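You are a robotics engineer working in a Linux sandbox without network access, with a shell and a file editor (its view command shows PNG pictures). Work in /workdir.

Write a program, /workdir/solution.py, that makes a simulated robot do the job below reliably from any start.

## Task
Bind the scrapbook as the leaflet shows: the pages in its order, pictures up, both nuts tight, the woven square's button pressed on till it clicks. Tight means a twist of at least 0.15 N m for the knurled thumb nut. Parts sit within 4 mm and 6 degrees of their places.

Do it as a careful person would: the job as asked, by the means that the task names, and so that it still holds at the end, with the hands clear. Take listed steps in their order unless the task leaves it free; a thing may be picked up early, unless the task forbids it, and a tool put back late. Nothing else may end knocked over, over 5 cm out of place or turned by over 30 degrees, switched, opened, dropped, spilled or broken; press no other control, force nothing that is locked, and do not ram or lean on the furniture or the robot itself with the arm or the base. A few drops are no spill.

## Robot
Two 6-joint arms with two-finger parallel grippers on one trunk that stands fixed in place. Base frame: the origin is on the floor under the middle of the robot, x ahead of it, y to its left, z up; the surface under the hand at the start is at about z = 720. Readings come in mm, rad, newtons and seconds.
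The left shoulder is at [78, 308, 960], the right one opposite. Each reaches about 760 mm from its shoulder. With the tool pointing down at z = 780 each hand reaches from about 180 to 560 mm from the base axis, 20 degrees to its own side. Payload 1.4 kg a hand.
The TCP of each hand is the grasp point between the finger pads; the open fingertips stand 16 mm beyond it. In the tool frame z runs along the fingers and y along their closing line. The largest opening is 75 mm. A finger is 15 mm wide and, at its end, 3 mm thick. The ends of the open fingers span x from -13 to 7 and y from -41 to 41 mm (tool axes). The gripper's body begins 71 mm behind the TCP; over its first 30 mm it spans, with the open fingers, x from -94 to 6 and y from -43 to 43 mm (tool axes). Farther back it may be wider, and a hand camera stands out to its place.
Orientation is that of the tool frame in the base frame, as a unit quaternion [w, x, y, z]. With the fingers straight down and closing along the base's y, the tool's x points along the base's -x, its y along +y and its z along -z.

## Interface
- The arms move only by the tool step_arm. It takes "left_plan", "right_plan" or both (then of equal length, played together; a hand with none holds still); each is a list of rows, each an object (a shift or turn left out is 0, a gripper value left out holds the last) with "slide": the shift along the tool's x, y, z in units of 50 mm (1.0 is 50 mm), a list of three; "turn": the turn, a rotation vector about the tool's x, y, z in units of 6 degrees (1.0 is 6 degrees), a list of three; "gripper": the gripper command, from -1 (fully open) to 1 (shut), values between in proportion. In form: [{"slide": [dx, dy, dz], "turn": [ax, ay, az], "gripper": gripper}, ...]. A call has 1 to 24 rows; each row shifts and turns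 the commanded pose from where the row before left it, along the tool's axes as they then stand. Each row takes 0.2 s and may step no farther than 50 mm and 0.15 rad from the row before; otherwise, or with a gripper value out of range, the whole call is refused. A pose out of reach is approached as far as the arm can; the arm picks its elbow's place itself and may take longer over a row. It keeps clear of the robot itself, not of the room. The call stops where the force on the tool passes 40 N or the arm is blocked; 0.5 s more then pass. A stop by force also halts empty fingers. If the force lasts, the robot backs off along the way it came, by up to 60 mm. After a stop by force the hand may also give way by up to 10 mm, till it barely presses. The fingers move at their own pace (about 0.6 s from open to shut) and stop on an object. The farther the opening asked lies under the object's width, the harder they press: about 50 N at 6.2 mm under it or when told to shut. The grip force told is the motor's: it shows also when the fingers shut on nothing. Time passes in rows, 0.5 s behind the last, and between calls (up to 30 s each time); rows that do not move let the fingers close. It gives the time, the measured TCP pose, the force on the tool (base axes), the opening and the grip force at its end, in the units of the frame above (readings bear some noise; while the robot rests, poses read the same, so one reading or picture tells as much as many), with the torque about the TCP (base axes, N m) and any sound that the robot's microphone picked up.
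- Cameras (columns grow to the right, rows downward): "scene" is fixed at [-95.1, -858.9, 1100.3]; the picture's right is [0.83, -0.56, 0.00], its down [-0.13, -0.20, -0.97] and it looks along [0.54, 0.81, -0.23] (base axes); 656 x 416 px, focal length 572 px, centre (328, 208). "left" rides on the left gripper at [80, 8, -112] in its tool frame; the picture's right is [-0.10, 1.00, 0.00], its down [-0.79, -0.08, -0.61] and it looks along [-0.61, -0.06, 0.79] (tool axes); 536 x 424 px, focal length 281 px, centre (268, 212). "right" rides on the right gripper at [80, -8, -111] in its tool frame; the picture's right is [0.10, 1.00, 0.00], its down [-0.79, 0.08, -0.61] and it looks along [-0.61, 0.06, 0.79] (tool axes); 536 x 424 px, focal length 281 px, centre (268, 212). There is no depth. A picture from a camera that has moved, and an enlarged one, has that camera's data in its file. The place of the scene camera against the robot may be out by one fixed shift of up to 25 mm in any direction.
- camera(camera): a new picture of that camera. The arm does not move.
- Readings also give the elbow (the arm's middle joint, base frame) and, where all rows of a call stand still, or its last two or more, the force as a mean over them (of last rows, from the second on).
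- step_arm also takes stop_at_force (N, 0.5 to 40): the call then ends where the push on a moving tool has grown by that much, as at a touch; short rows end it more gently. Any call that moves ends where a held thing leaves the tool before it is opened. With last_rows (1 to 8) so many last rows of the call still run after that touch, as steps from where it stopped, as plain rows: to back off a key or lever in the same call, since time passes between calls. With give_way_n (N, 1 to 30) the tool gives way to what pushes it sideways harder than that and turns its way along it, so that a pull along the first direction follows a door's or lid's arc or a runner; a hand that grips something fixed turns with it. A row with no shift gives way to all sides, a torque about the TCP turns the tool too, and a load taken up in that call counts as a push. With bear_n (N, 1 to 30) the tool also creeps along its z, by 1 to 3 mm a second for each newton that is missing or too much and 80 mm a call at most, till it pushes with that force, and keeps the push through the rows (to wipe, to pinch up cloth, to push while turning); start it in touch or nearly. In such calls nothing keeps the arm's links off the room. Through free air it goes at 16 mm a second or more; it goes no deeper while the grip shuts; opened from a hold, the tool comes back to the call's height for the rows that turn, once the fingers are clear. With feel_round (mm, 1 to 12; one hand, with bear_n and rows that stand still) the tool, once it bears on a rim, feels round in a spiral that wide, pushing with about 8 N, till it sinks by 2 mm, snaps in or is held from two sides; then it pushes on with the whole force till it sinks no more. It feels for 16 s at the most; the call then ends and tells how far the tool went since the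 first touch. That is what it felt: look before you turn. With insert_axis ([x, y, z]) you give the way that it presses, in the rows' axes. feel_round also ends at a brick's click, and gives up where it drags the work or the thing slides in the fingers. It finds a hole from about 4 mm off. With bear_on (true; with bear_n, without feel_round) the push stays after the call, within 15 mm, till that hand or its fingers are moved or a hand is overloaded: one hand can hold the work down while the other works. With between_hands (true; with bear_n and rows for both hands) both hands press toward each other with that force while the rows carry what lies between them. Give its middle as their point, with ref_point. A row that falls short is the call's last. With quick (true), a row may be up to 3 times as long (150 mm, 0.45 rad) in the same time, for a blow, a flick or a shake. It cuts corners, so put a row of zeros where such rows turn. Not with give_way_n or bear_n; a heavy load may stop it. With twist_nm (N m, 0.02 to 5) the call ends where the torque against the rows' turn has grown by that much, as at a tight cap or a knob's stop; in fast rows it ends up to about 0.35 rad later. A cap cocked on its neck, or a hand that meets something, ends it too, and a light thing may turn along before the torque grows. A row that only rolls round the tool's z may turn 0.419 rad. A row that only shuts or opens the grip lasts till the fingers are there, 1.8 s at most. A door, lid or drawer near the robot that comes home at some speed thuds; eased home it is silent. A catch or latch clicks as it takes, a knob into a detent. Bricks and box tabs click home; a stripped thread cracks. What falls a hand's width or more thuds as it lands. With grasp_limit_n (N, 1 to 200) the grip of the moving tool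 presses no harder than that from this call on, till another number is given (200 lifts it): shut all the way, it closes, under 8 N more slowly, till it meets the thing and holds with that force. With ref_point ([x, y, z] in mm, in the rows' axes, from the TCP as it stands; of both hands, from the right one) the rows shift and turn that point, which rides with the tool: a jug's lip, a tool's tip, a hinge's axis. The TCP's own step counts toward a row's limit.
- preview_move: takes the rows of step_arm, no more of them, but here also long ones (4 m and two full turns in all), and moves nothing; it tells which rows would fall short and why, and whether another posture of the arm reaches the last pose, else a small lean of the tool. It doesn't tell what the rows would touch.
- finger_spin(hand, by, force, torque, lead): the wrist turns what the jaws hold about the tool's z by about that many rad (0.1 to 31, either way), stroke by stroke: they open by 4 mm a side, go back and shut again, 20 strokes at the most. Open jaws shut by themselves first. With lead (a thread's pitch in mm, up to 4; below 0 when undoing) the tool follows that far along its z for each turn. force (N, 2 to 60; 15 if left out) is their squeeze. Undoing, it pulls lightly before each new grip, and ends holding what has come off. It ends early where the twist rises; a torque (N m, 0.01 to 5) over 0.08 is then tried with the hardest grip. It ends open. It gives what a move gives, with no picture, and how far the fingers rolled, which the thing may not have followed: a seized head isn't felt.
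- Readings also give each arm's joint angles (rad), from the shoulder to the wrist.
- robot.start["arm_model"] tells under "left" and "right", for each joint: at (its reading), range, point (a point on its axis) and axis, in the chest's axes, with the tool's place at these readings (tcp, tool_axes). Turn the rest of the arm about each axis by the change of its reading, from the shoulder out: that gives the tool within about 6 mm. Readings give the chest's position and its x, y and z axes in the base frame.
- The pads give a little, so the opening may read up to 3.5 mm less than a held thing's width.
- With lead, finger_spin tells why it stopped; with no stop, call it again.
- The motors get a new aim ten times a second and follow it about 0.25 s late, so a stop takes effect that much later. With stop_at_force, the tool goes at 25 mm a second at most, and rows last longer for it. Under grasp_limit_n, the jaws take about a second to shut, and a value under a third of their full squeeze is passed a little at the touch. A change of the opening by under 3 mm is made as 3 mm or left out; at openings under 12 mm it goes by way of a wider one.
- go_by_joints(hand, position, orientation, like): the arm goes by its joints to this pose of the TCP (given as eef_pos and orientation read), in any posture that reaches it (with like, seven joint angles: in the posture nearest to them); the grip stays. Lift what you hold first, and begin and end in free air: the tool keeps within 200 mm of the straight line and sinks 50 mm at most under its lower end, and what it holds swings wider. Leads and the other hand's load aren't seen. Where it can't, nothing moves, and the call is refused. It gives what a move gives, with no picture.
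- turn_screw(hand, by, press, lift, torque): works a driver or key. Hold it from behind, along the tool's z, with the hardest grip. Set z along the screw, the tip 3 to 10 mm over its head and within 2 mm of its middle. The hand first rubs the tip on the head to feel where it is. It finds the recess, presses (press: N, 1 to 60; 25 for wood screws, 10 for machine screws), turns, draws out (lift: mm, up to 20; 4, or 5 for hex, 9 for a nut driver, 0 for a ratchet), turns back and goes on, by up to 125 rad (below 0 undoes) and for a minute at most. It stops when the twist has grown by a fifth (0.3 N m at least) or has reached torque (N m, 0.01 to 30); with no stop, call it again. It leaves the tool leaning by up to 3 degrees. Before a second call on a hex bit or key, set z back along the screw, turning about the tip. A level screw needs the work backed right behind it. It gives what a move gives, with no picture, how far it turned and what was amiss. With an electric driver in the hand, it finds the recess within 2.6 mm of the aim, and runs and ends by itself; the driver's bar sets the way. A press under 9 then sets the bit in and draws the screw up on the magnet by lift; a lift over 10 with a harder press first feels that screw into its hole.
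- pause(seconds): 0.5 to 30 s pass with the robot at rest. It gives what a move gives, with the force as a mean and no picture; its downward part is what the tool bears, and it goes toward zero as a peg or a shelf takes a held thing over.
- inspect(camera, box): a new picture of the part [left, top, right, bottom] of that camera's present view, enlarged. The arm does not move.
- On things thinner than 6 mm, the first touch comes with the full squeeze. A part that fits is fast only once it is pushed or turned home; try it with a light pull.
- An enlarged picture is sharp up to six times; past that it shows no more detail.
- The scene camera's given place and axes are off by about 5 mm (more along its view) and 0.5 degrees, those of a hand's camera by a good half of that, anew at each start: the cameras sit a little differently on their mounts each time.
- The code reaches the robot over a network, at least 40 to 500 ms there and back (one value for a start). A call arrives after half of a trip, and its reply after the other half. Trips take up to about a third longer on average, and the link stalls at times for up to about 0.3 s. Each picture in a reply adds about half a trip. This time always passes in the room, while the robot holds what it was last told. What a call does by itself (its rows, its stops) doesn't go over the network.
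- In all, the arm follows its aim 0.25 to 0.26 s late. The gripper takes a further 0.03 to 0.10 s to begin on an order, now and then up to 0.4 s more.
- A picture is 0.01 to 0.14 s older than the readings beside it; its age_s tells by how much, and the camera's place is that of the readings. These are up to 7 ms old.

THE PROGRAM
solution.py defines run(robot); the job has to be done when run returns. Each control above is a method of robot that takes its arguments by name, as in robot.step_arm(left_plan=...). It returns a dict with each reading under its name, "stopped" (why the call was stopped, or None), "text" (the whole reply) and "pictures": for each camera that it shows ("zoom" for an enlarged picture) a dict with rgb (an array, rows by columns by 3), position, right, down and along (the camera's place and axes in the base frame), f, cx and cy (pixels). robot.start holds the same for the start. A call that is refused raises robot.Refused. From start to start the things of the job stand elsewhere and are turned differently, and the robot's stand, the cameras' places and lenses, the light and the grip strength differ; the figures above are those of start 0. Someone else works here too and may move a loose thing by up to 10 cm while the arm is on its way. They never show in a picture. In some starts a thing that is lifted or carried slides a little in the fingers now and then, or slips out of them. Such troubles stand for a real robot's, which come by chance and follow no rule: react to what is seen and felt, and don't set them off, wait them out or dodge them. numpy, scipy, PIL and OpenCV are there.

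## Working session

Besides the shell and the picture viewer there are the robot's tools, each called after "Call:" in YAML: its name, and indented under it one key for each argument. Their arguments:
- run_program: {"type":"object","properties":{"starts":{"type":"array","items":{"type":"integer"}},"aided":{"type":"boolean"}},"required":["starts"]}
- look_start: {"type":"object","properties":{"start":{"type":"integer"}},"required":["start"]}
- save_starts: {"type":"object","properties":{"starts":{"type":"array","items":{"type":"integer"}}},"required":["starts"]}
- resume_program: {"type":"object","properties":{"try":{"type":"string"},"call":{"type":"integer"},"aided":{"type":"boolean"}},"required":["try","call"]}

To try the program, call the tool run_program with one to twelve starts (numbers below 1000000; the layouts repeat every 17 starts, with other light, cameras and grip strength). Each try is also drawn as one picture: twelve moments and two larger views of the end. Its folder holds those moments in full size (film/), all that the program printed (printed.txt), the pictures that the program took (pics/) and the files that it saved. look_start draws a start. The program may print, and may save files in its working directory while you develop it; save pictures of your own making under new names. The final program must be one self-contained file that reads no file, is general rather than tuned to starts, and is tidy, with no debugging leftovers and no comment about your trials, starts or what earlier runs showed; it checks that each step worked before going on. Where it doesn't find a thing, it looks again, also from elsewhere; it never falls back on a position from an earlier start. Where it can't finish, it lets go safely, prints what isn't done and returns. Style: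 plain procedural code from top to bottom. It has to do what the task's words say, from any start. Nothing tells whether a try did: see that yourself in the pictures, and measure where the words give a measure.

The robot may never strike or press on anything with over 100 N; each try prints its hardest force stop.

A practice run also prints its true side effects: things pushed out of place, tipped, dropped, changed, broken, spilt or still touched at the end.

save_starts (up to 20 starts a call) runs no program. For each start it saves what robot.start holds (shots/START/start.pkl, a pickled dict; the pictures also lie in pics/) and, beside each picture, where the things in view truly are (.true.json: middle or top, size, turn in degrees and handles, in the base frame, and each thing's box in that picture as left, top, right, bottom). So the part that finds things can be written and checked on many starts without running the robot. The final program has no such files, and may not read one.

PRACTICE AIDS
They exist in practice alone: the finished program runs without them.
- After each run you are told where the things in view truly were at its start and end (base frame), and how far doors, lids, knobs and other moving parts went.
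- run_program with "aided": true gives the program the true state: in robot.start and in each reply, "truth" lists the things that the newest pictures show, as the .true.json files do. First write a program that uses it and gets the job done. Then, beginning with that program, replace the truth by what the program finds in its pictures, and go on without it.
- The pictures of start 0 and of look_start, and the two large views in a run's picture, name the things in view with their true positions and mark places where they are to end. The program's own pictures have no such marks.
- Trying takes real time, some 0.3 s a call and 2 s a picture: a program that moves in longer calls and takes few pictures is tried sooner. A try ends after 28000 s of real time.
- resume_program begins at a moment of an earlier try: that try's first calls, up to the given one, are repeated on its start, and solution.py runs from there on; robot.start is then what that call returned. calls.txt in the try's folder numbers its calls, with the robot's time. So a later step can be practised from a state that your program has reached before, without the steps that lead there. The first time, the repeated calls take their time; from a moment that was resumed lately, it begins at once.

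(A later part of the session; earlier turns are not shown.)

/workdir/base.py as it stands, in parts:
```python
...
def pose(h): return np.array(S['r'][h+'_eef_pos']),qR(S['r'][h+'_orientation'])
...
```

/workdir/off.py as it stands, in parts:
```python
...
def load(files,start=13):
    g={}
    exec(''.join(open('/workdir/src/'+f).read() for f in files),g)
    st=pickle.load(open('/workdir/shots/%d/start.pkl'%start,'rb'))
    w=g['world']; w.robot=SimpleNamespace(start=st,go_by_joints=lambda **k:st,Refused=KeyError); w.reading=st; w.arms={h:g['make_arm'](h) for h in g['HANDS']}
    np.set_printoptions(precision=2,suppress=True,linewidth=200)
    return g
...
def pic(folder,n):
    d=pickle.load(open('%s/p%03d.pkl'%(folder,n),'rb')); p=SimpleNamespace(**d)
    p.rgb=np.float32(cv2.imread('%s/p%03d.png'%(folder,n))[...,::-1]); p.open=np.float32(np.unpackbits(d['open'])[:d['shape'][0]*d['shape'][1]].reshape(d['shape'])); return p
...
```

```bash
cd /workdir && cat src/s2_plan.py src/s3_vision.py
```

```text
# ---------------------------------------------------------------- keeping clear

FINGER = np.array([(x, radius, z, radius) for z, radius, places in (
    (14.3, 1.7, (-1.3, 2, 5.3)), (10, 2.3, (-5, 0, 4.7)), (3, 3, (-11, -4, 4)), (-8, 4.5, (-21, -9, 2)),
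    (-24, 7.5, (-35, -17, 0)), (-42, 11, (-51, -27, -4)), (-62, 14, (-68, -46, -26, -6))) for x in places])
PALM = np.array([(x, y, -84, 18) for x in (-84, -58, -32, -6) for y in (-32, 0, 32)]
                + [(-44, 0, z, 33) for z in (-112, -140, -166)] + [(15, 0, -125, 12), (45, 0, -125, 12)])


def hand_spheres(hand, opening):
    """Spheres (x, y, z, radius) that stand for the gripper and its camera, in the tool frame."""
    finger = FINGER + [0, opening / 2, 0, 0]
    camera = [*placed(world.arms[hand].mount, [0, 0, -12]), 22]
    return np.vstack([finger, finger * [1, -1, 1, 1], PALM, camera])


def arm_spheres(hand, angles, opening=None, load=None):
    """Spheres that stand for an arm and for the points `load` that it carries."""
    pose, points, _ = chain(hand, angles)
    spheres = hand_spheres(hand, world.arms[hand].opening if opening is None else opening)
    if load is not None:
        spheres = np.vstack([spheres, np.c_[load, np.zeros(len(load))]])
    spheres[:, :3] = placed(pose, spheres[:, :3])
    wrist = placed(pose, [-44, 0, -166])
    motor = np.c_[wrist + np.outer([0.6, 1.2], points[4] - wrist), [34, 34]]
    links = np.vstack([np.linspace(points[3], points[2], 7), np.linspace(points[2], points[1], 5)[1:3]])
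    return np.vstack([spheres, motor, np.c_[links, np.r_[40, np.full(8, 46)]]])


def put_box(name, pose, low, high):
    """Notes an obstacle that spans low to high in the frame `pose`."""
    low, high = np.array(low, float), np.array(high, float)
    world.boxes[name] = (pose @ shift(*(low + high) / 2), (high - low) / 2)


def box_distances(points, skip=()):
    """How far each point lies from the nearest obstacle."""
    boxes = [box for name, box in world.boxes.items() if name not in skip]
    poses, halves = np.array([box[0] for box in boxes]), np.array([box[1] for box in boxes])
    beyond = np.abs((points[None] - poses[:, None, :3, 3]) @ poses[:, :3, :3]) - halves[:, None]
    return (norm(np.maximum(beyond, 0), axis=2) + np.minimum(beyond.max(2), 0)).min(0)


def room(spheres, skip=()):
    return (box_distances(spheres[:, :3], skip) - spheres[:, 3]).min()


def apart(spheres, others):
    """How much farther two arms are apart than they need to be."""
    return (norm(spheres[:, None, :3] - others[None, :, :3], axis=2) - spheres[:, 3:] - others[:, 3]).min() - 18


def spheres_now(hand):
    return arm_spheres(hand, joints(hand), load=world.arms[hand].load)


def ease(hand, angles):
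    """1 for a posture well inside the joints' limits and the arm's reach, below 0 for one that won't do."""
    limits, read = world.arms[hand].limits, as_read(hand, angles)
    margin = min((read - limits[:, 0]).min(), (limits[:, 1] - read).min())
    return min(1.0, (margin - 0.05) / 0.15, (read[2] - 0.42) / 0.7)


def parked(hand):
    side = 1 if hand == "left" else -1
    return solve(hand, shift(270, 400 * side, 990) @ turn(z=25 * side) @ turn(y=-10) @ DOWN)


def legs(hand, stops, pace):
    """Rows of joint angles through the stops, about `pace` mm apart."""
    path = []
    for start, end in zip(stops, stops[1:]):
        size = gap(tool_at(hand, start), tool_at(hand, end))
        length = max(norm(size[:3]), 280 * norm(size[3:]), 0.6 * (np.abs(end - start) * LEVER).max())
        path += [start + (end - start) * share for share in eased(int(length / pace) + 1)]
    return path


def route(hand, goal):
    """Stops on a clear way to these joint angles, and by how much it lacks room."""
    arm, start, others = world.arms[hand], joints(hand), spheres_now(OTHER[hand])

    def clear(angles):
        spheres = arm_spheres(hand, angles, load=arm.load)
        return min(room(spheres), apart(spheres, others) + 15)

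    def raised(angles, rise, draw):
        change = np.array([0, -rise - draw, 1.6 * draw, rise - 0.6 * draw, 0, 0])
        return np.clip(angles + change, arm.limits[:, 0] + 0.1, arm.limits[:, 1] - 0.1)

    ends = [(tool_at(hand, angles), clear(angles) - 1) for angles in (start, goal)]
    lifts = [(0.12, 0), (0.25, 0), (0.1, 0.25), (0.4, 0), (0.3, 0.3), (0.2, 0.55)]
    ways = [[start, goal]]
    for lift in lifts:
        up, down = raised(start, *lift), raised(goal, *lift)
        ways += [[start, up, goal], [start, down, goal], [start, up, down, goal]]
    ways += [[start, raised(start, *lift), parked(hand), raised(goal, *lift), goal] for lift in lifts]
    best = None
    for stops in ways:
        lack = 0
        for angles in legs(hand, stops, 18):
            here = tool_at(hand, angles)
            need = min([world.margin] + [free + 0.2 * norm(gap(end, here)[:3]) for end, free in ends])
            lack = max(lack, need - clear(angles))
            if best and lack > best[1]:
                break
        if not best or lack < best[1]:
            best = stops, lack
        if lack <= 0:
            break
    return best


def travel(hand, goal, opening=None, within=None):
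    """Takes an arm to these joint angles on a clear way; the other arm makes room if it has to."""
    arm = world.arms[hand]
    make_room(hand, [goal])
    if opening is not None and opening < arm.opening:
        grip(hand, opening)
    stops, lack = route(hand, goal)
    if lack > 0 and norm(joints(OTHER[hand]) - parked(OTHER[hand])) > 0.2:
        park(OTHER[hand])
        stops, lack = route(hand, goal)
    if lack > world.margin / 2 or not follow(hand, legs(hand, stops, 36 if arm.load is None else 22)):
        return False
    if opening is not None and opening > arm.opening:
        grip(hand, opening)
    if within:
        settle(hand, goal, within)
    return True


def park(hand):
    stops, _ = route(hand, parked(hand))
    return follow(hand, legs(hand, stops, 36 if world.arms[hand].load is None else 22))


def make_room(hand, postures):
    """Parks the other arm if it stands in the way of any of these postures."""
    others = spheres_now(OTHER[hand])
    if any(apart(arm_spheres(hand, angles, load=world.arms[hand].load), others) < 0 for angles in postures):
        park(OTHER[hand])


def viewpoints(hand, target, distances, row=90):
    """Postures from which a hand's camera has the target above its fingertips, each with the camera's place."""
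    arm = world.arms[hand]
    ray = np.array([0, (row - 212) / 281, 1])
    toward = target - arm.points[0]
    azimuth = np.degrees(np.arctan2(toward[1], toward[0]))
    for yaw, pitch, lean, distance in product((0, -40, 40, -80, 80), (-12, 8, 28), (0, -22, 22, -42, 42), distances):
        pose = turn(z=azimuth) @ turn(x=lean) @ turn(y=-pitch) @ turn(z=yaw) @ DOWN
        pose[:3, 3] = target - placed(pose @ arm.mount, distance * ray / norm(ray))
        angles = solve(hand, pose)
        if angles is not None and ease(hand, angles) > 0.3:
            if room(arm_spheres(hand, angles, FULL_OPENING)) > world.margin:
                yield angles, placed(pose @ arm.mount, [0, 0, 0])


# ---------------------------------------------------------------- pictures

# hue and its tolerance in degrees, and the least saturation
COLOURS = {"teal": (180, 22, 0.35), "wood": (34, 12, 0.25), "brass": (43, 12, 0.55), "pink": (330, 22, 0.2),
           "red": (356, 13, 0.5), "orange": (21, 11, 0.6), "yellow": (50, 12, 0.5), "green": (130, 28, 0.35),
           "purple": (272, 25, 0.3)}


def likeness(rgb, colour):
    """From 0 to 1: how well white-balanced pixels fit a colour of the kit."""
    hue, saturation, value = np.moveaxis(cv2.cvtColor(np.float32(rgb), cv2.COLOR_RGB2HSV), -1, 0)
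    lit = np.clip((value - 12) / 15, 0, 1)
    if colour == "grey":
        return lit * np.clip((0.24 - saturation) / 0.1, 0, 1)
    middle, tolerance, least = COLOURS[colour]
    off = np.abs((hue - middle + 180) % 360 - 180)
    return lit * np.clip(3 - 2.5 * off / tolerance, 0, 1) * np.clip(0.5 + (saturation - least) / 0.12, 0, 1)


def white_balance(rgb):
    """Gains that make the room's greys grey."""
    pixels, gains = rgb[::4, ::4].reshape(-1, 3).astype(float), np.ones(3)
    pixels = pixels[(pixels.min(1) > 40) & (pixels.max(1) < 235)]
    for spread in (0.35, 0.2, 0.12):
        even = pixels * gains
        greys = pixels[np.ptp(even, axis=1) < spread * even.max(1)]
        if len(greys) > 100:
            gains = 1 / np.median(greys / greys.mean(1, keepdims=True), axis=0)
    return gains


def true_camera(hand, read, errors=None):
    """The true pose of a hand's camera at these joint readings."""
    arm = world.arms[hand]
    errors = arm.errors if errors is None else errors
    return tool_at(hand, read + joint_errors(hand, read, errors)) @ arm.mount @ step(errors[9:])


def take(hand, around=None):
    """A picture of a hand's camera: all that it sees, or enlarged to the points `around`."""
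    arm, angles = world.arms[hand], motor_angles(hand)
    if around is None:
        shot = world.robot.camera(camera=hand)["pictures"][hand]
        arm.balance = white_balance(shot["rgb"])
    else:
        whole = world.robot.start["pictures"][hand]
        size = np.array(whole["rgb"].shape[1::-1])
        lens = SimpleNamespace(pose=true_camera(hand, angles), f=whole["f"], centre=[whole["cx"], whole["cy"]])
        pixels = project(lens, around)
        span = size * np.clip((np.ptp(pixels, axis=0) / size).max(), 1 / 5, 1)
        corner = np.clip((pixels.min(0) + pixels.max(0) - span) / 2, 0, size - span)
        box = [int(edge) for edge in (*corner, *(corner + span))]
        shot = world.robot.inspect(camera=hand, box=box)["pictures"]["zoom"]
    read = solve(hand, read_camera(shot) @ inv(arm.mount), angles, True)
    picture = SimpleNamespace(hand=hand, read=read, pose=true_camera(hand, read), f=shot["f"],
                              centre=[shot["cx"], shot["cy"]], rgb=np.float32(shot["rgb"] * arm.balance))
    picture.open = unhidden(picture)
    return picture


def project(picture, points):
    local = (points - picture.pose[:3, 3]) @ picture.pose[:3, :3]
    return picture.f * local[..., :2] / np.maximum(local[..., 2:], 1) + picture.centre


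def on_plane(picture, pixels, height):
    """The points at this height that pixels show."""
    rays = np.c_[(pixels - np.array(picture.centre)) / picture.f, np.ones(len(pixels))] @ picture.pose[:3, :3].T
    return picture.pose[:3, 3] + rays * (height - picture.pose[2, 3]) / np.minimum(rays[:, 2:], -0.05)


def pixels_at(image, places):
    """An image's values at a table of places; nought outside it."""
    places = np.float32(np.clip(places - 0.5, -9, 9999))
    return cv2.remap(image, places[..., 0], places[..., 1], cv2.INTER_LINEAR)


def unhidden(picture):
    """1 where the robot doesn't hide the view."""
    mask = np.ones(picture.rgb.shape[:2], np.float32)
    for hand in HANDS:
        spheres = arm_spheres(hand, joints(hand), width(hand))
        fingers = spheres[:2 * len(FINGER)].reshape(2, -1, 4)
        for group in [*fingers, *spheres[2 * len(FINGER):, None]]:
            depth = (group[:, :3] - picture.pose[:3, 3]) @ picture.pose[:3, 2]
            if (depth > group[:, 3] + 15).all():
                ring = circle(1, 10) @ picture.pose[:3, :2].T
                rim = project(picture, group[:, None, :3] + group[:, None, 3:] * ring).reshape(-1, 2)
                cv2.fillConvexPoly(mask, cv2.convexHull(np.int32(np.clip(rim, -3e4, 3e4))), 0)
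    return mask


# ---------------------------------------------------------------- shapes and their fit to pictures

def circle(radius, count):
    angles = (np.arange(count) + 0.5) * 2 * np.pi / count
    return radius * np.c_[np.cos(angles), np.sin(angles)]


def edge(colour, points, normals, top, bottom):
    """Points along the rim of a flat part between two heights, with the directions that lead out of the part."""
    count = len(points)
    return SimpleNamespace(colour=colour, points=np.c_[points, np.full(count, top)],
                           normals=np.c_[normals, np.zeros(count)], depth=top - bottom)


def oblong(colour, size, top, bottom, middle=(0, 0), corner=2.0, spacing=3.0):
    points, normals = [], []
    for axis, side in product((0, 1), (-1, 1)):
        reach = size[1 - axis] / 2 - corner
        for along in np.linspace(-reach, reach, int(2 * reach / spacing) + 2):
            points.append(np.roll([side * size[axis] / 2, along], axis) + middle)
            normals.append(np.roll([side, 0], axis))
    return edge(colour, points, normals, top, bottom)


def disc(colour, diameter, top, bottom, middle=(0, 0), count=48):
    """The rim of a disc or, with a diameter below nought, of a hole."""
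    return edge(colour, circle(diameter / 2, count) + middle, circle(1, count), top, bottom)


def trace(part, pose, picture, reach):
    """Looks for a part's outline up to `reach` mm beside its place.

    Gives, for each point of it that may be seen: the point, the way across the outline, how far along that way
    the picture shows the outline, and how clearly.
    """
    points, normals, up = placed(pose, part.points), part.normals @ pose[:3, :3].T, pose[:3, 2]
    rays = points - picture.pose[:3, 3]
    across = np.cross(rays, np.cross(up, normals))
    across *= np.sign((across * normals).sum(1, keepdims=True) + 1e-9) / norm(across, axis=1, keepdims=True)
    points = points - np.outer(across @ up < 0, up) * part.depth
    pixel = np.median(rays @ picture.pose[:3, 2]) / picture.f
    half = int(reach / pixel) + 6
    places = project(picture, points[:, None] + across[:, None] * (np.arange(-half, half + 1) * pixel)[:, None])
    profile = cv2.blur(pixels_at(picture.rgb, places), (2, 1), anchor=(0, 0))[:, :-1]
    seen = pixels_at(picture.open, places)[:, :-1] > 0.9
    like = cv2.blur(likeness(profile, part.colour), (3, 1))
    slope = norm(np.diff(profile, axis=1), axis=2) / (profile[:, 1:].max(2) + profile[:, :-1].max(2) + 40)
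    clear = slope[:, 3:-3] * like[:, 1:-6] * (1 - 0.85 * like[:, 6:-1]) * seen[:, 1:-6] * seen[:, 6:-1]
    offsets = np.arange(4 - half, half - 3) * pixel
    best = (clear * np.exp(-0.5 * (offsets / (reach + 2 * pixel)) ** 2)).argmax(1)
    rows = np.arange(len(best))
    near = slope[rows[:, None], best[:, None] + 3 + np.arange(-2, 3)] ** 2 + 1e-12
    found = offsets[best] + pixel * (near @ np.arange(-2, 3)) / near.sum(1)
    keep = seen[:, half - 3] & seen[:, half + 2]
    return points[keep], across[keep], found[keep], np.clip(clear[rows, best] / 0.03, 0, 1)[keep]


def fit(shape, pose, pictures, spread, reach):
    """Fits a shape's pose to its outline in the pictures.

    `spread` tells how far the pose may be off in each of its own six directions (mm, degrees). Gives the pose and
    the share of the outline that bears it out.
    """
    weights = 1 / np.r_[spread[:3], np.radians(spread[3:])] ** 2
    guess = pose
    for reach in np.geomspace(reach, 0.8, 5):
        traces = [trace(part, pose, picture, reach) for part in shape for picture in pictures]
        points, across, found, clear = (np.concatenate(column) for column in zip(*traces))
        slopes = np.c_[across @ pose[:3, :3], np.cross(points - pose[:3, 3], across) @ pose[:3, :3]]
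        away, change = gap(np.eye(4), inv(guess) @ pose), np.zeros(6)
        for scale in np.geomspace(reach, reach / 4, 5):
            trust = 4 * clear / (1 + ((found - slopes @ change) / scale) ** 2) ** 2
            change = np.linalg.solve(slopes.T * trust @ slopes + np.diag(weights),
                                     slopes.T * trust @ found - weights * away)
        pose = pose @ step(change)
    return pose, ((clear > 0.3) & (np.abs(found - slopes @ change) < 0.6)).sum() / (len(found) + 15)
```

```bash
cd /workdir && cat src/s4_calib.py src/dev.py src/t_cal.py mk.sh ed.py off.py an4.py mont.py
```

```text
# ---------------------------------------------------------------- the book and the arms' errors

TABLE = 720.0
BACK_COVER = [oblong("teal", (96, 133), 0, -3, corner=16)]
BOOK_HEIGHT = 19.0


def sight_book(picture):
    """Where a picture shows the bare back cover, or None."""
    mask = np.uint8(likeness(cv2.blur(picture.rgb, (3, 3)), "teal") > 0.5)
    best = None
    for contour in cv2.findContours(mask, cv2.RETR_EXTERNAL, cv2.CHAIN_APPROX_NONE)[0]:
        if cv2.contourArea(contour) < 1200:
            continue
        points = np.float32(on_plane(picture, contour[:, 0] + 0.5, TABLE + BOOK_HEIGHT)[:, :2])
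        middle, size, yaw = cv2.minAreaRect(points)
        if size[0] > size[1]:
            size, yaw = size[::-1], yaw + 90
        inside = cv2.drawContours(np.zeros_like(mask), [contour], 0, 1, -1) > 0
        if np.abs(np.log(np.divide(size, (96, 133)))).max() > 0.3 or mask[inside].mean() < 0.93:
            continue
        pose = shift(*middle, TABLE + BOOK_HEIGHT) @ turn(z=(yaw + 90) % 180 - 90)
        pose, _ = fit(BACK_COVER, pose, [picture], (30, 30, 30, 6, 6, 6), 14)
        pose, share = fit(BACK_COVER, pose, [picture], (30, 30, 30, 6, 6, 6), 3)
        rim = project(picture, placed(pose, BACK_COVER[0].points + 2.5 * BACK_COVER[0].normals - [0, 0, 3]))[None]
        if share > 0.6 and likeness(pixels_at(picture.rgb, rim), "wood").mean() > 0.4 and (not best or share > best[1]):
            best = pose, share
    return best and best[0]


def note_furniture():
    """Notes what stands round the jig."""
    foot = world.book @ shift(z=-BOOK_HEIGHT)
    put_box("jig", foot, (-56, -75, 0), (56, 75, 22))
    put_box("posts", world.book, (-31, 55, 0), (31, 61, 38))
    put_box("rack", foot, (-120, -283, 0), (128, -167, 25))
    put_box("pages", foot, (-105, -275, 0), (115, -175, 150))
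    put_box("leaflet", foot @ shift(151, -5) @ turn(y=26), (-3, -215, 0), (60, 215, 300))
    put_box("other kit", foot, (-200, -700, 0), (400, -345, 140))


def calibrate(sightings):
    """Finds the arms' errors and the book's pose that agree with all sightings of the back cover."""
    spread = np.r_[np.full(6, 0.04), np.full(3, 0.004), np.full(3, 2.5), np.full(3, 0.006)]

    def unpack(values):
        book = shift(*values[30:32], TABLE + BOOK_HEIGHT + values[32]) @ turn(z=values[33])
        return dict(left=values[:15] * spread, right=values[15:30] * spread), book

    def misses(values):
        errors, book = unpack(values)
        gaps = [gap(book, true_camera(hand, read, errors[hand]) @ seen) for hand, read, seen in sightings]
        return np.r_[(gaps / np.array([0.8, 0.8, 0.8, 0.005, 0.005, 0.004])).ravel(), values[:30], values[32] / 2]

    first = np.r_[world.arms["left"].errors / spread, world.arms["right"].errors / spread,
                  world.book[:2, 3], 0, heading(world.book)]
    result = least_squares(misses, first, loss="soft_l1", f_scale=2, xtol=1e-4, ftol=1e-4)
    errors, world.book = unpack(result.x)
    for hand in HANDS:
        world.arms[hand].errors = errors[hand]
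    note_furniture()
    return result.fun[:6 * len(sightings)].reshape(-1, 6)


def find_book():
    """Looks over the table from high up till a hand's camera shows the back cover."""
    for x, y in ((400, 60), (400, -120), (500, 60), (500, -120), (330, 250), (330, -300)):
        hand = "left" if y > 0 else "right"
        base = world.arms[hand].points[0]
        azimuth = np.degrees(np.arctan2(y - base[1], x - base[0]))
        pose = shift(x, y, TABLE) @ turn(z=azimuth) @ shift(-130, 0, 270) @ turn(y=-12) @ DOWN
        angles = solve(hand, pose)
        if angles is not None and ease(hand, angles) > 0 and travel(hand, angles, FULL_OPENING):
            book = sight_book(take(hand))
            if book is not None:
                world.book = shift(*book[:2, 3], TABLE + BOOK_HEIGHT) @ turn(z=heading(book))
                note_furniture()
                return True
    return False


def learn_arms():
    """Looks at the back cover in many postures of each arm, to learn how far the arms' readings are off."""
    sightings, pictures = [], []
    for hand in HANDS:
        park(OTHER[hand])
        tried, count = [], 0
        for margin, distances, wanted in ((55, (300,), 2), (25, (220, 290, 380), 9)):
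            world.margin = margin
            views = [angles for angles, eye in viewpoints(hand, world.book[:3, 3], distances)
                     if eye[2] - world.book[2, 3] > 0.68 * norm(eye - world.book[:3, 3])]
            while views and count < wanted:
                views.sort(key=lambda angles: min([norm((angles - other) * np.sqrt(LEVER)) for other in tried] or [-norm(angles[4:] - [1.57, 0])]))
                tried.append(views.pop())
                if not travel(hand, tried[-1], FULL_OPENING):
                    continue
                picture = take(hand)
                book = sight_book(picture)
                pictures.append(picture)
                if book is None or norm(gap(book, world.book)[:3]) > 90:
                    continue
                close = take(hand, placed(book, 1.15 * BACK_COVER[0].points))
                book, share = fit(BACK_COVER, book, [close], (5, 5, 5, 2, 2, 2), 2.5)
                if share > 0.6:
                    sightings.append((hand, close.read, inv(close.pose) @ book))
                    count += 1
                    misses = calibrate(sightings)
        if count < 5:
            return None
    world.margin = 14
    world.sightings, world.misses = sightings, misses
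    return pictures


def begin(robot):
    world.robot, world.reading, world.boxes, world.margin = robot, robot.start, {}, 30
    world.arms = {hand: make_arm(hand) for hand in HANDS}
    for hand in HANDS:
        aim_here(hand)
    put_box("table", np.eye(4), (150, -900, 600), (1000, 900, TABLE))
    put_box("loose things", np.eye(4), (150, -900, 600), (1000, 900, TABLE + 20))
    put_box("platform", np.eye(4), (-60, -400, 780), (182, 400, 862))
    put_box("pages", np.eye(4), (200, -700, TABLE), (800, 100, 870))


# ---- development hooks (not part of the final program)
import pickle, os, time as _time
np.set_printoptions(precision=2, suppress=True, linewidth=200)
DEV = SimpleNamespace(calls=0, pics=0, keep=True)
_take = take
def take(hand, around=None):
    p = _take(hand, around); DEV.pics += 1; p.n = DEV.pics
    if DEV.keep:
        cv2.imwrite('p%03d.png' % p.n, np.uint8(np.clip(p.rgb, 0, 255))[..., ::-1])
        pickle.dump(dict({k: v for k, v in vars(p).items() if k not in ('rgb', 'open')}, open=np.packbits(p.open > .5), shape=p.open.shape,
                         reading={k: v for k, v in world.reading.items() if k not in ('pictures', 'text', 'arm_model')}, truth=DEV.truth), open('p%03d.pkl' % p.n, 'wb'))
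    return p
class Counted:
    def __init__(s, r): s._r = r; s.start = r.start; s.Refused = r.Refused; DEV.truth = r.start.get('truth')
    def __getattr__(s, k):
        f = getattr(s._r, k)
        def g(**kw):
            DEV.calls += 1; o = f(**kw)
            if 'truth' in o and k in ('camera', 'inspect'): DEV.truth = o['truth']
            return o
        return g
def checkpoint(name):
    d = {k: v for k, v in vars(world).items() if k != 'robot'}
    pickle.dump((d, world.robot.start, DEV.calls, DEV.pics), open('ck_%s.pkl' % name, 'wb'))
    print('checkpoint', name, 'call', DEV.calls, 'pic', DEV.pics, 't %.0f' % world.reading['time'])
def restore(robot, path):
    d, start, DEV.calls, DEV.pics = pickle.load(open(path, 'rb'))
    vars(world).update(d); world.robot = Counted(robot); world.robot.start = start
def run(robot):
    t=_time.process_time()
    begin(Counted(robot))
    print('book',find_book(),world.book[:3,3],heading(world.book))
    pics=learn_arms()
    print(world.book[:3,3],heading(world.book),'rms',np.sqrt((world.misses**2).mean(0)),len(world.sightings),'cpu %.0f'%(_time.process_time()-t))
    for h in HANDS:
        e=world.arms[h].errors; print(h,np.degrees(e[:6]),e[6:9]*1e3,e[9:12],np.degrees(e[12:]))
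    for h,pts in (('left',[(-60,280),(40,215),(170,280),(-130,90)]),('right',[(-60,-225),(60,-225),(-130,-80),(90,-100)])):
        park(OTHER[h])
        for x,y in pts:
            t=placed(world.book,[x,y,0 if y>-200 else 90]); v=[(a,e) for a,e in viewpoints(h,t,(270,))]
            v.sort(key=lambda r:-r[1][2]+80*norm(r[0][4:]-[1.57,0])+(0 if y>-200 else 1.0*r[1][0]))
            if v and travel(h,v[0][0]): take(h); take(h,t+np.array([[70,70,0],[-70,70,0],[70,-70,0],[-70,-70,0]]))
    checkpoint('cal')
#!/bin/bash
cd /workdir; cat src/s[0-9]_*.py src/dev.py src/$1 > solution.py; python3 -m py_compile solution.py
def sub(f,a,b):
    s=open('/workdir/src/'+f).read(); assert s.count(a)==1,(f,s.count(a),a); open('/workdir/src/'+f,'w').write(s.replace(a,b))
def between(f,a,b,new):
    s=open('/workdir/src/'+f).read(); i=s.index(a); j=s.index(b,i) if b else len(s); open('/workdir/src/'+f,'w').write(s[:i]+new+s[j:])
import sys,pickle,numpy as np
from types import SimpleNamespace
def load(files,start=13):
    g={}
    exec(''.join(open('/workdir/src/'+f).read() for f in files),g)
    st=pickle.load(open('/workdir/shots/%d/start.pkl'%start,'rb'))
    w=g['world']; w.robot=SimpleNamespace(start=st,go_by_joints=lambda **k:st,Refused=KeyError); w.reading=st; w.arms={h:g['make_arm'](h) for h in g['HANDS']}
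    np.set_printoptions(precision=2,suppress=True,linewidth=200)
    return g
import cv2
def pic(folder,n):
    d=pickle.load(open('%s/p%03d.pkl'%(folder,n),'rb')); p=SimpleNamespace(**d)
    p.rgb=np.float32(cv2.imread('%s/p%03d.png'%(folder,n))[...,::-1]); p.open=np.float32(np.unpackbits(d['open'])[:d['shape'][0]*d['shape'][1]].reshape(d['shape'])); return p
def lib(start=13):
    import glob,os
    return load([os.path.basename(f) for f in sorted(glob.glob('/workdir/src/s[0-9]_*.py'))],start)
def state(g,folder,name='cal'):
    d,start,_,_=pickle.load(open('%s/ck_%s.pkl'%(folder,name),'rb')); vars(g['world']).update(d); g['world'].robot=SimpleNamespace(start=start); return g['world']
def overlay(g,p,shape,pose,reach=1.0,im=None):
    im=np.uint8(np.clip(p.rgb,0,255))[...,::-1].copy() if im is None else im
    for part in shape:
        P,A,F,C=g['trace'](part,pose,p,reach)
        for u,v,c in zip(g['project'](p,P),g['project'](p,P+A*F[:,None]),C):
            cv2.circle(im,tuple(np.int32((u-.5)*16).tolist()),12,(255,255,255),-1,cv2.LINE_AA,4)
            if c>.3: cv2.circle(im,tuple(np.int32((v-.5)*16).tolist()),12,(0,0,255),-1,cv2.LINE_AA,4)
    return im
from off import *
g=lib(); globals().update(g)
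TR={0:(395,-133),12:(495,17),1:(345,-83),8:(445,-83)}
D=[]
for s,b in TR.items():
    w=state(g,'runs/016_start%d'%s)
    for h in HANDS: D.append((s,h,w.arms,shift(*b,739),[x for x in w.sightings if x[0]==h]))
def moments(h,q):
    pose,points,axes=chain(h,q)
    masses=np.array([(points[1]+points[2])/2,(points[2]+points[3])/2,placed(pose,[-30,0,-100])])
    return np.array([np.cross(masses[min(max(i-1,0),2):]-points[i],[0,0,-0.012]).sum(0)@axes[i] for i in range(6)])
for name in ('base','flex6','gain','lens','backl','sin','basepos'):
  out=[];X=[]
  for s,h,arms,B,S in D:
    world.arms=arms; M=[moments(h,x[1]) for x in S]; qm=np.mean([x[1] for x in S],0)
    def f(v):
        r=[]
        for (hh,q,seen),m in zip(S,M):
            qq=q+v[:6]*.04+np.r_[0,v[6:9]*.004,0,0]*m; e=v[15:]; seen=seen.copy(); Bs=np.eye(4)
            if name=='flex6': qq=qq+e*.01*m*[0,0,0,0,1,1]
            if name=='gain': qq=qq+e*.01*(q-qm)
            if name=='sin': qq=qq+e*.01*np.sin(2*q)
            if name=='backl': qq=qq+e*.005*np.tanh(m/0.05)*[0,0,0,0,1,1]
            if name=='lens': seen[:3,3]*=1+e[0]*.01
            if name=='basepos': Bs=step(e*[3,3,3,.01,.01,.01])
            r.append(gap(B,Bs@tool_at(h,qq)@arms[h].mount@step(v[9:15]*[2.5,2.5,2.5,.006,.006,.006])@seen)/[.8,.8,.8,.005,.005,.004])
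        return np.r_[np.ravel(r),v]
    r=least_squares(f,np.zeros(21)); out.append(2*r.cost); X.append(r.x)
  print(name,np.round(out),round(sum(out)))
  if name in('base','gain','lens','flex6'): print(np.array(X)[:,6:9] if name=='base' else np.array(X)[:,15:])
w=state(g,'runs/016_start0'); ims=[]
for n in (3,5,7,9,21,23):
    p=pic('runs/016_start0',n); B,sh=fit(BACK_COVER,w.book,[p],(5,5,5,2,2,2),4); ims.append(overlay(g,p,BACK_COVER,B)); print(n,sh,p.f)
print([t for t in p.truth if 'back' in t['name'] or 'leaf' in t['name']])
ims=[cv2.resize(i,(536,424)) for i in ims]
cv2.imwrite('/tmp/m.png',np.vstack([np.hstack(ims[:3]),np.hstack(ims[3:])]))
import sys
from PIL import Image
def mont(files,out,cols=3,scale=1.0):
    ims=[Image.open(f).convert('RGB') for f in files]
    w=max(i.width for i in ims);h=max(i.height for i in ims)
    rows=(len(ims)+cols-1)//cols
    W=Image.new('RGB',(w*cols,h*rows))
    for k,i in enumerate(ims): W.paste(i,(w*(k%cols),h*(k//cols)))
    if scale!=1: W=W.resize((int(W.width*scale),int(W.height*scale)),Image.LANCZOS)
    W.save(out)
if __name__=='__main__':
    mont(sys.argv[4:],sys.argv[1],int(sys.argv[2]),float(sys.argv[3]))
```

View /workdir/start0/pics/000_scene.png

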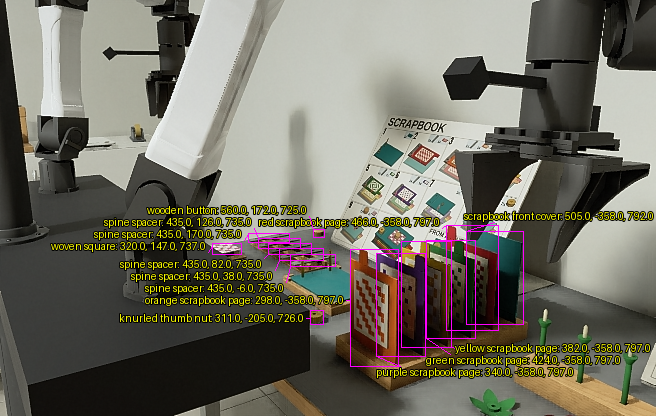

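```bash
cd /workdir && ls runs/016_start0 | head -130 | tr '\n' ' '; python3 mont.py /tmp/m.png 4 0.7 $(ls runs/016_start0/p0*.png | tail -16); python3 -c "
import json,glob
for f in sorted(glob.glob('shots/0/pics/*.true.json')):
    print(f); d=json.load(open(f))
    for t in (d if isinstance(d,list) else d.get('things',d)): print(t)
"; nproc
```

```text
calls.txt ck_cal.pkl film film.png p001.pkl p001.png p002.pkl p002.png p003.pkl p003.png p004.pkl p004.png p005.pkl p005.png p006.pkl p006.png p007.pkl p007.png p008.pkl p008.png p009.pkl p009.png p010.pkl p010.png p011.pkl p011.png p012.pkl p012.png p013.pkl p013.png p014.pkl p014.png p015.pkl p015.png p016.pkl p016.png p017.pkl p017.png p018.pkl p018.png p019.pkl p019.png p020.pkl p020.png p021.pkl p021.png p022.pkl p022.png p023.pkl p023.png p024.pkl p024.png p025.pkl p025.png p026.pkl p026.png p027.pkl p027.png p028.pkl p028.png p029.pkl p029.png p030.pkl p030.png p031.pkl p031.png p032.pkl p032.png p033.pkl p033.png p034.pkl p034.png p035.pkl p035.png p036.pkl p036.png p037.pkl p037.png p038.pkl p038.png p039.pkl p039.png p040.pkl p040.png p041.pkl p041.png p042.pkl p042.png p043.pkl p043.png p044.pkl p044.png p045.pkl p045.png p046.pkl p046.png p047.pkl p047.png p048.pkl p048.png p049.pkl p049.png p050.pkl p050.png p051.pkl p051.png p052.pkl p052.png p053.pkl p053.png p054.pkl p054.png p055.pkl p055.png pics printed.txt solution.py shots/0/pics/000_left.true.json
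{'name': 'red scrapbook page', 'centre': [466.0, -358.0, 797.0], 'size': [143.0, 90.0, 5.0], 'yaw': 180.0, 'tilt': 91, 'foot_top_z': [726.0, 869.0]}
{'name': 'spine spacer', 'centre': [435.0, 170.0, 735.0], 'size': [16.0, 90.0, 3.0], 'yaw': -91.0, 'tilt': 0, 'foot_top_z': [734.0, 737.0], 'box': [120, 177, 154, 223]}
{'name': 'orange scrapbook page', 'centre': [298.0, -358.0, 797.0], 'size': [143.0, 90.0, 5.0], 'yaw': 180.0, 'tilt': 91, 'foot_top_z': [726.0, 869.0]}
{'name': 'spine spacer', 'centre': [435.0, 126.0, 735.0], 'size': [16.0, 90.0, 3.0], 'yaw': -90.0, 'tilt': 0, 'foot_top_z': [734.0, 737.0], 'box': [93, 181, 130, 226]}
{'name': 'yellow scrapbook page', 'centre': [382.0, -358.0, 797.0], 'size': [143.0, 90.0, 5.0], 'yaw': 180.0, 'tilt': 91, 'foot_top_z': [726.0, 869.0]}
{'name': 'spine spacer', 'centre': [435.0, 82.0, 735.0], 'size': [16.0, 90.0, 3.0], 'yaw': -89.0, 'tilt': 0, 'foot_top_z': [734.0, 737.0], 'box': [68, 185, 108, 230]}
{'name': 'green scrapbook page', 'centre': [424.0, -358.0, 797.0], 'size': [143.0, 90.0, 5.0], 'yaw': -180.0, 'tilt': 91, 'foot_top_z': [726.0, 869.0]}
{'name': 'spine spacer', 'centre': [435.0, 38.0, 735.0], 'size': [16.0, 90.0, 3.0], 'yaw': -91.0, 'tilt': 0, 'foot_top_z': [734.0, 737.0], 'box': [44, 189, 84, 233]}
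{'name': 'purple scrapbook page', 'centre': [340.0, -358.0, 797.0], 'size': [143.0, 90.0, 5.0], 'yaw': -180.0, 'tilt': 91, 'foot_top_z': [726.0, 869.0]}
{'name': 'spine spacer', 'centre': [435.0, -6.0, 735.0], 'size': [16.0, 90.0, 3.0], 'yaw': -90.0, 'tilt': 0, 'foot_top_z': [734.0, 737.0], 'box': [19, 193, 63, 236]}
{'name': 'scrapbook front cover', 'centre': [505.0, -358.0, 792.0], 'size': [133.0, 96.0, 13.0], 'yaw': 180.0, 'tilt': 90, 'foot_top_z': [726.0, 859.0]}
{'name': 'woven square', 'centre': [320.0, 147.0, 737.0], 'size': [54.0, 54.0, 3.0], 'yaw': -86.0, 'tilt': 0, 'foot_top_z': [736.0, 739.0], 'box': [54, 115, 112, 159]}
{'name': 'wooden button', 'centre': [560.0, 172.0, 725.0], 'size': [24.0, 24.0, 11.0], 'yaw': -17.0, 'tilt': 0, 'foot_top_z': [720.0, 731.0]}
{'name': 'knurled thumb nut', 'centre': [311.0, -205.0, 726.0], 'size': [25.0, 25.0, 12.0], 'yaw': 41.0, 'tilt': 0, 'foot_top_z': [720.0, 732.0]}
{'name': 'yellow bead', 'centre': [280.0, -563.0, 727.0], 'size': [15.0, 15.0, 14.0], 'yaw': 0.0, 'tilt': 0, 'foot_top_z': [720.0, 733.0]}
{'name': 'yellow bead', 'centre': [280.0, -613.0, 727.0], 'size': [15.0, 15.0, 14.0], 'yaw': 0.0, 'tilt': 0, 'foot_top_z': [720.0, 733.0]}
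shots/0/pics/000_right.true.json
{'name': 'red scrapbook page', 'centre': [466.0, -358.0, 797.0], 'size': [143.0, 90.0, 5.0], 'yaw': 180.0, 'tilt': 91, 'foot_top_z': [726.0, 869.0]}
{'name': 'spine spacer', 'centre': [435.0, 170.0, 735.0], 'size': [16.0, 90.0, 3.0], 'yaw': -91.0, 'tilt': 0, 'foot_top_z': [734.0, 737.0]}
{'name': 'orange scrapbook page', 'centre': [298.0, -358.0, 797.0], 'size': [143.0, 90.0, 5.0], 'yaw': 180.0, 'tilt': 91, 'foot_top_z': [726.0, 869.0], 'box': [404, 145, 536, 210]}
{'name': 'spine spacer', 'centre': [435.0, 126.0, 735.0], 'size': [16.0, 90.0, 3.0], 'yaw': -90.0, 'tilt': 0, 'foot_top_z': [734.0, 737.0]}
{'name': 'yellow scrapbook page', 'centre': [382.0, -358.0, 797.0], 'size': [143.0, 90.0, 5.0], 'yaw': 180.0, 'tilt': 91, 'foot_top_z': [726.0, 869.0], 'box': [377, 204, 492, 278]}
{'name': 'spine spacer', 'centre': [435.0, 82.0, 735.0], 'size': [16.0, 90.0, 3.0], 'yaw': -89.0, 'tilt': 0, 'foot_top_z': [734.0, 737.0]}
{'name': 'green scrapbook page', 'centre': [424.0, -358.0, 797.0], 'size': [143.0, 90.0, 5.0], 'yaw': -180.0, 'tilt': 91, 'foot_top_z': [726.0, 869.0], 'box': [388, 231, 470, 296]}
{'name': 'spine spacer', 'centre': [435.0, 38.0, 735.0], 'size': [16.0, 90.0, 3.0], 'yaw': -91.0, 'tilt': 0, 'foot_top_z': [734.0, 737.0]}
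{'name': 'purple scrapbook page', 'centre': [340.0, -358.0, 797.0], 'size': [143.0, 90.0, 5.0], 'yaw': -180.0, 'tilt': 91, 'foot_top_z': [726.0, 869.0], 'box': [390, 176, 518, 241]}
{'name': 'spine spacer', 'centre': [435.0, -6.0, 735.0], 'size': [16.0, 90.0, 3.0], 'yaw': -90.0, 'tilt': 0, 'foot_top_z': [734.0, 737.0]}
{'name': 'scrapbook front cover', 'centre': [505.0, -358.0, 792.0], 'size': [133.0, 96.0, 13.0], 'yaw': 180.0, 'tilt': 90, 'foot_top_z': [726.0, 859.0]}
{'name': 'woven square', 'centre': [320.0, 147.0, 737.0], 'size': [54.0, 54.0, 3.0], 'yaw': -86.0, 'tilt': 0, 'foot_top_z': [736.0, 739.0]}
{'name': 'wooden button', 'centre': [560.0, 172.0, 725.0], 'size': [24.0, 24.0, 11.0], 'yaw': -17.0, 'tilt': 0, 'foot_top_z': [720.0, 731.0]}
{'name': 'knurled thumb nut', 'centre': [311.0, -205.0, 726.0], 'size': [25.0, 25.0, 12.0], 'yaw': 41.0, 'tilt': 0, 'foot_top_z': [720.0, 732.0], 'box': [525, 164, 536, 183]}
{'name': 'yellow bead', 'centre': [280.0, -563.0, 727.0], 'size': [15.0, 15.0, 14.0], 'yaw': 0.0, 'tilt': 0, 'foot_top_z': [720.0, 733.0], 'box': [268, 94, 281, 108]}
{'name': 'yellow bead', 'centre': [280.0, -613.0, 727.0], 'size': [15.0, 15.0, 14.0], 'yaw': 0.0, 'tilt': 0, 'foot_top_z': [720.0, 733.0], 'box': [224, 86, 237, 101]}
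shots/0/pics/000_scene.true.json
{'name': 'red scrapbook page', 'centre': [466.0, -358.0, 797.0], 'size': [143.0, 90.0, 5.0], 'yaw': 180.0, 'tilt': 91, 'foot_top_z': [726.0, 869.0], 'box': [446, 225, 498, 330]}
{'name': 'spine spacer', 'centre': [435.0, 170.0, 735.0], 'size': [16.0, 90.0, 3.0], 'yaw': -91.0, 'tilt': 0, 'foot_top_z': [734.0, 737.0], 'box': [248, 233, 289, 242]}
{'name': 'orange scrapbook page', 'centre': [298.0, -358.0, 797.0], 'size': [143.0, 90.0, 5.0], 'yaw': 180.0, 'tilt': 91, 'foot_top_z': [726.0, 869.0], 'box': [350, 249, 398, 366]}
{'name': 'spine spacer', 'centre': [435.0, 126.0, 735.0], 'size': [16.0, 90.0, 3.0], 'yaw': -90.0, 'tilt': 0, 'foot_top_z': [734.0, 737.0], 'box': [258, 238, 300, 248]}
{'name': 'yellow scrapbook page', 'centre': [382.0, -358.0, 797.0], 'size': [143.0, 90.0, 5.0], 'yaw': 180.0, 'tilt': 91, 'foot_top_z': [726.0, 869.0], 'box': [401, 241, 451, 347]}
{'name': 'spine spacer', 'centre': [435.0, 82.0, 735.0], 'size': [16.0, 90.0, 3.0], 'yaw': -89.0, 'tilt': 0, 'foot_top_z': [734.0, 737.0], 'box': [268, 243, 311, 254]}
{'name': 'green scrapbook page', 'centre': [424.0, -358.0, 797.0], 'size': [143.0, 90.0, 5.0], 'yaw': -180.0, 'tilt': 91, 'foot_top_z': [726.0, 869.0], 'box': [426, 240, 475, 338]}
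{'name': 'spine spacer', 'centre': [435.0, 38.0, 735.0], 'size': [16.0, 90.0, 3.0], 'yaw': -91.0, 'tilt': 0, 'foot_top_z': [734.0, 737.0], 'box': [279, 248, 323, 260]}
{'name': 'purple scrapbook page', 'centre': [340.0, -358.0, 797.0], 'size': [143.0, 90.0, 5.0], 'yaw': -180.0, 'tilt': 91, 'foot_top_z': [726.0, 869.0], 'box': [376, 253, 425, 356]}
{'name': 'spine spacer', 'centre': [435.0, -6.0, 735.0], 'size': [16.0, 90.0, 3.0], 'yaw': -90.0, 'tilt': 0, 'foot_top_z': [734.0, 737.0], 'box': [290, 254, 335, 266]}
{'name': 'scrapbook front cover', 'centre': [505.0, -358.0, 792.0], 'size': [133.0, 96.0, 13.0], 'yaw': 180.0, 'tilt': 90, 'foot_top_z': [726.0, 859.0], 'box': [466, 231, 523, 324]}
{'name': 'woven square', 'centre': [320.0, 147.0, 737.0], 'size': [54.0, 54.0, 3.0], 'yaw': -86.0, 'tilt': 0, 'foot_top_z': [736.0, 739.0], 'box': [212, 243, 241, 254]}
{'name': 'wooden button', 'centre': [560.0, 172.0, 725.0], 'size': [24.0, 24.0, 11.0], 'yaw': -17.0, 'tilt': 0, 'foot_top_z': [720.0, 731.0], 'box': [313, 229, 324, 237]}
{'name': 'knurled thumb nut', 'centre': [311.0, -205.0, 726.0], 'size': [25.0, 25.0, 12.0], 'yaw': 41.0, 'tilt': 0, 'foot_top_z': [720.0, 732.0], 'box': [310, 310, 323, 324]}
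{'name': 'yellow bead', 'centre': [280.0, -563.0, 727.0], 'size': [15.0, 15.0, 14.0], 'yaw': 0.0, 'tilt': 0, 'foot_top_z': [720.0, 733.0]}
{'name': 'yellow bead', 'centre': [280.0, -613.0, 727.0], 'size': [15.0, 15.0, 14.0], 'yaw': 0.0, 'tilt': 0, 'foot_top_z': [720.0, 733.0]}
2
```

View /tmp/m.png

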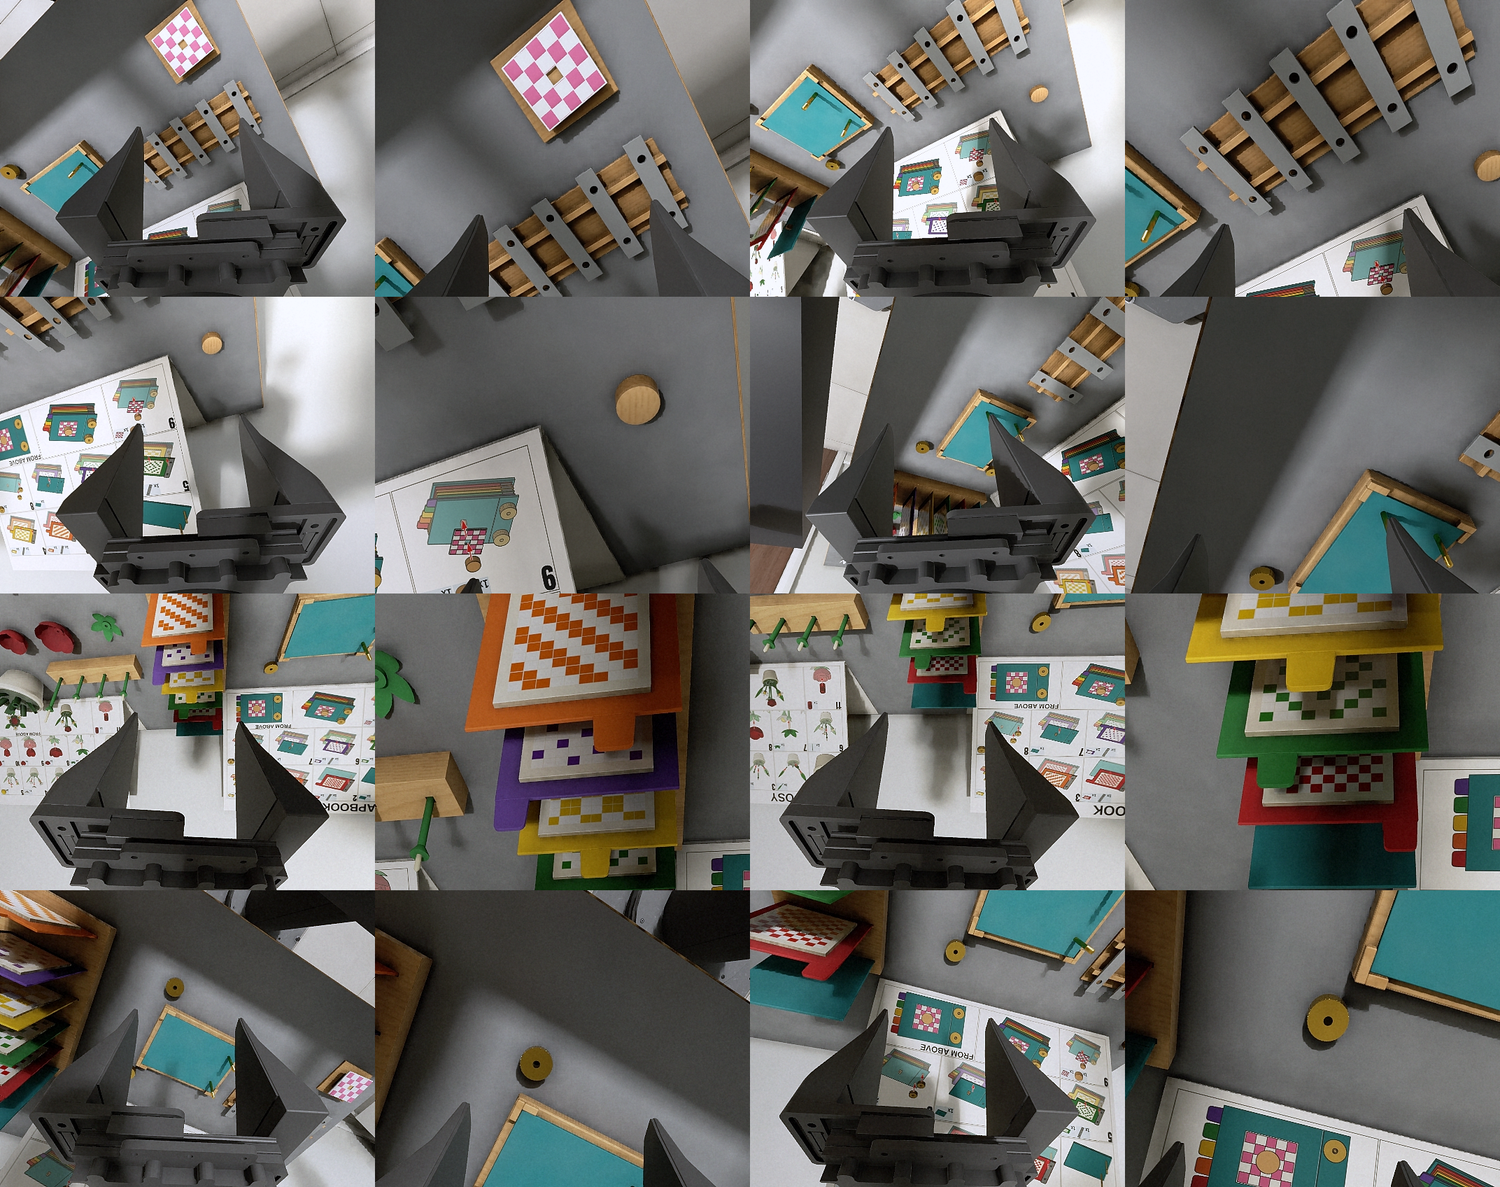

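```bash
cd /workdir && python3 - <<'E'
from off import *
for n in range(1,40):
    p=pic('runs/016_start0',n); print(n,p.hand[0],round(p.f),np.round(p.pose[:3,3]-[395,-133,739]),end=' | ')
E
python3 mont.py /tmp/m.png 3 1.0 runs/016_start0/p0{05,07,09,11,13,15}.png
```

```text
1 l 281 [-180.  333.  344.] | 2 l 281 [-106.  169.  222.] | 3 l 822 [-106.  169.  222.] | 4 l 281 [  6. 199. 232.] | 5 l 772 [  6. 199. 232.] | 6 l 281 [ 52. 270. 263.] | 7 l 1038 [ 52. 270. 263.] | 8 l 281 [-138.  123.  332.] | 9 l 860 [-138.  123.  332.] | 10 l 281 [-194.   97.  315.] | 11 l 935 [-194.   97.  315.] | 12 l 281 [-108.   92.  171.] | 13 l 281 [-23. 118. 185.] | 14 l 489 [-23. 118. 185.] | 15 l 281 [-104.  225.  289.] | 16 l 1191 [-104.  225.  289.] | 17 l 281 [-237.  143.  264.] | 18 l 997 [-237.  143.  264.] | 19 l 281 [-39. 201. 320.] | 20 l 865 [-39. 201. 320.] | 21 r 281 [-105.  -60.  276.] | 22 r 749 [-105.  -60.  276.] | 23 r 281 [ -59. -216.  209.] | 24 r 720 [ -59. -216.  209.] | 25 r 281 [-223.  -12.  314.] | 26 r 846 [-223.  -12.  314.] | 27 r 281 [-185.  -58.  332.] | 28 r 810 [-185.  -58.  332.] | 29 r 281 [-55.  92. 190.] | 30 r 630 [-55.  92. 190.] | 31 r 281 [-108.   91.  254.] | 32 r 691 [-108.   91.  254.] | 33 r 281 [  36. -237.  303.] | 34 r 935 [  36. -237.  303.] | 35 r 281 [-172.  156.  299.] | 36 r 1053 [-172.  156.  299.] | 37 r 281 [  48. -112.  187.] | 38 r 281 [-201. -166.  290.] | 39 r 984 [-201. -166.  290.] | 
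```

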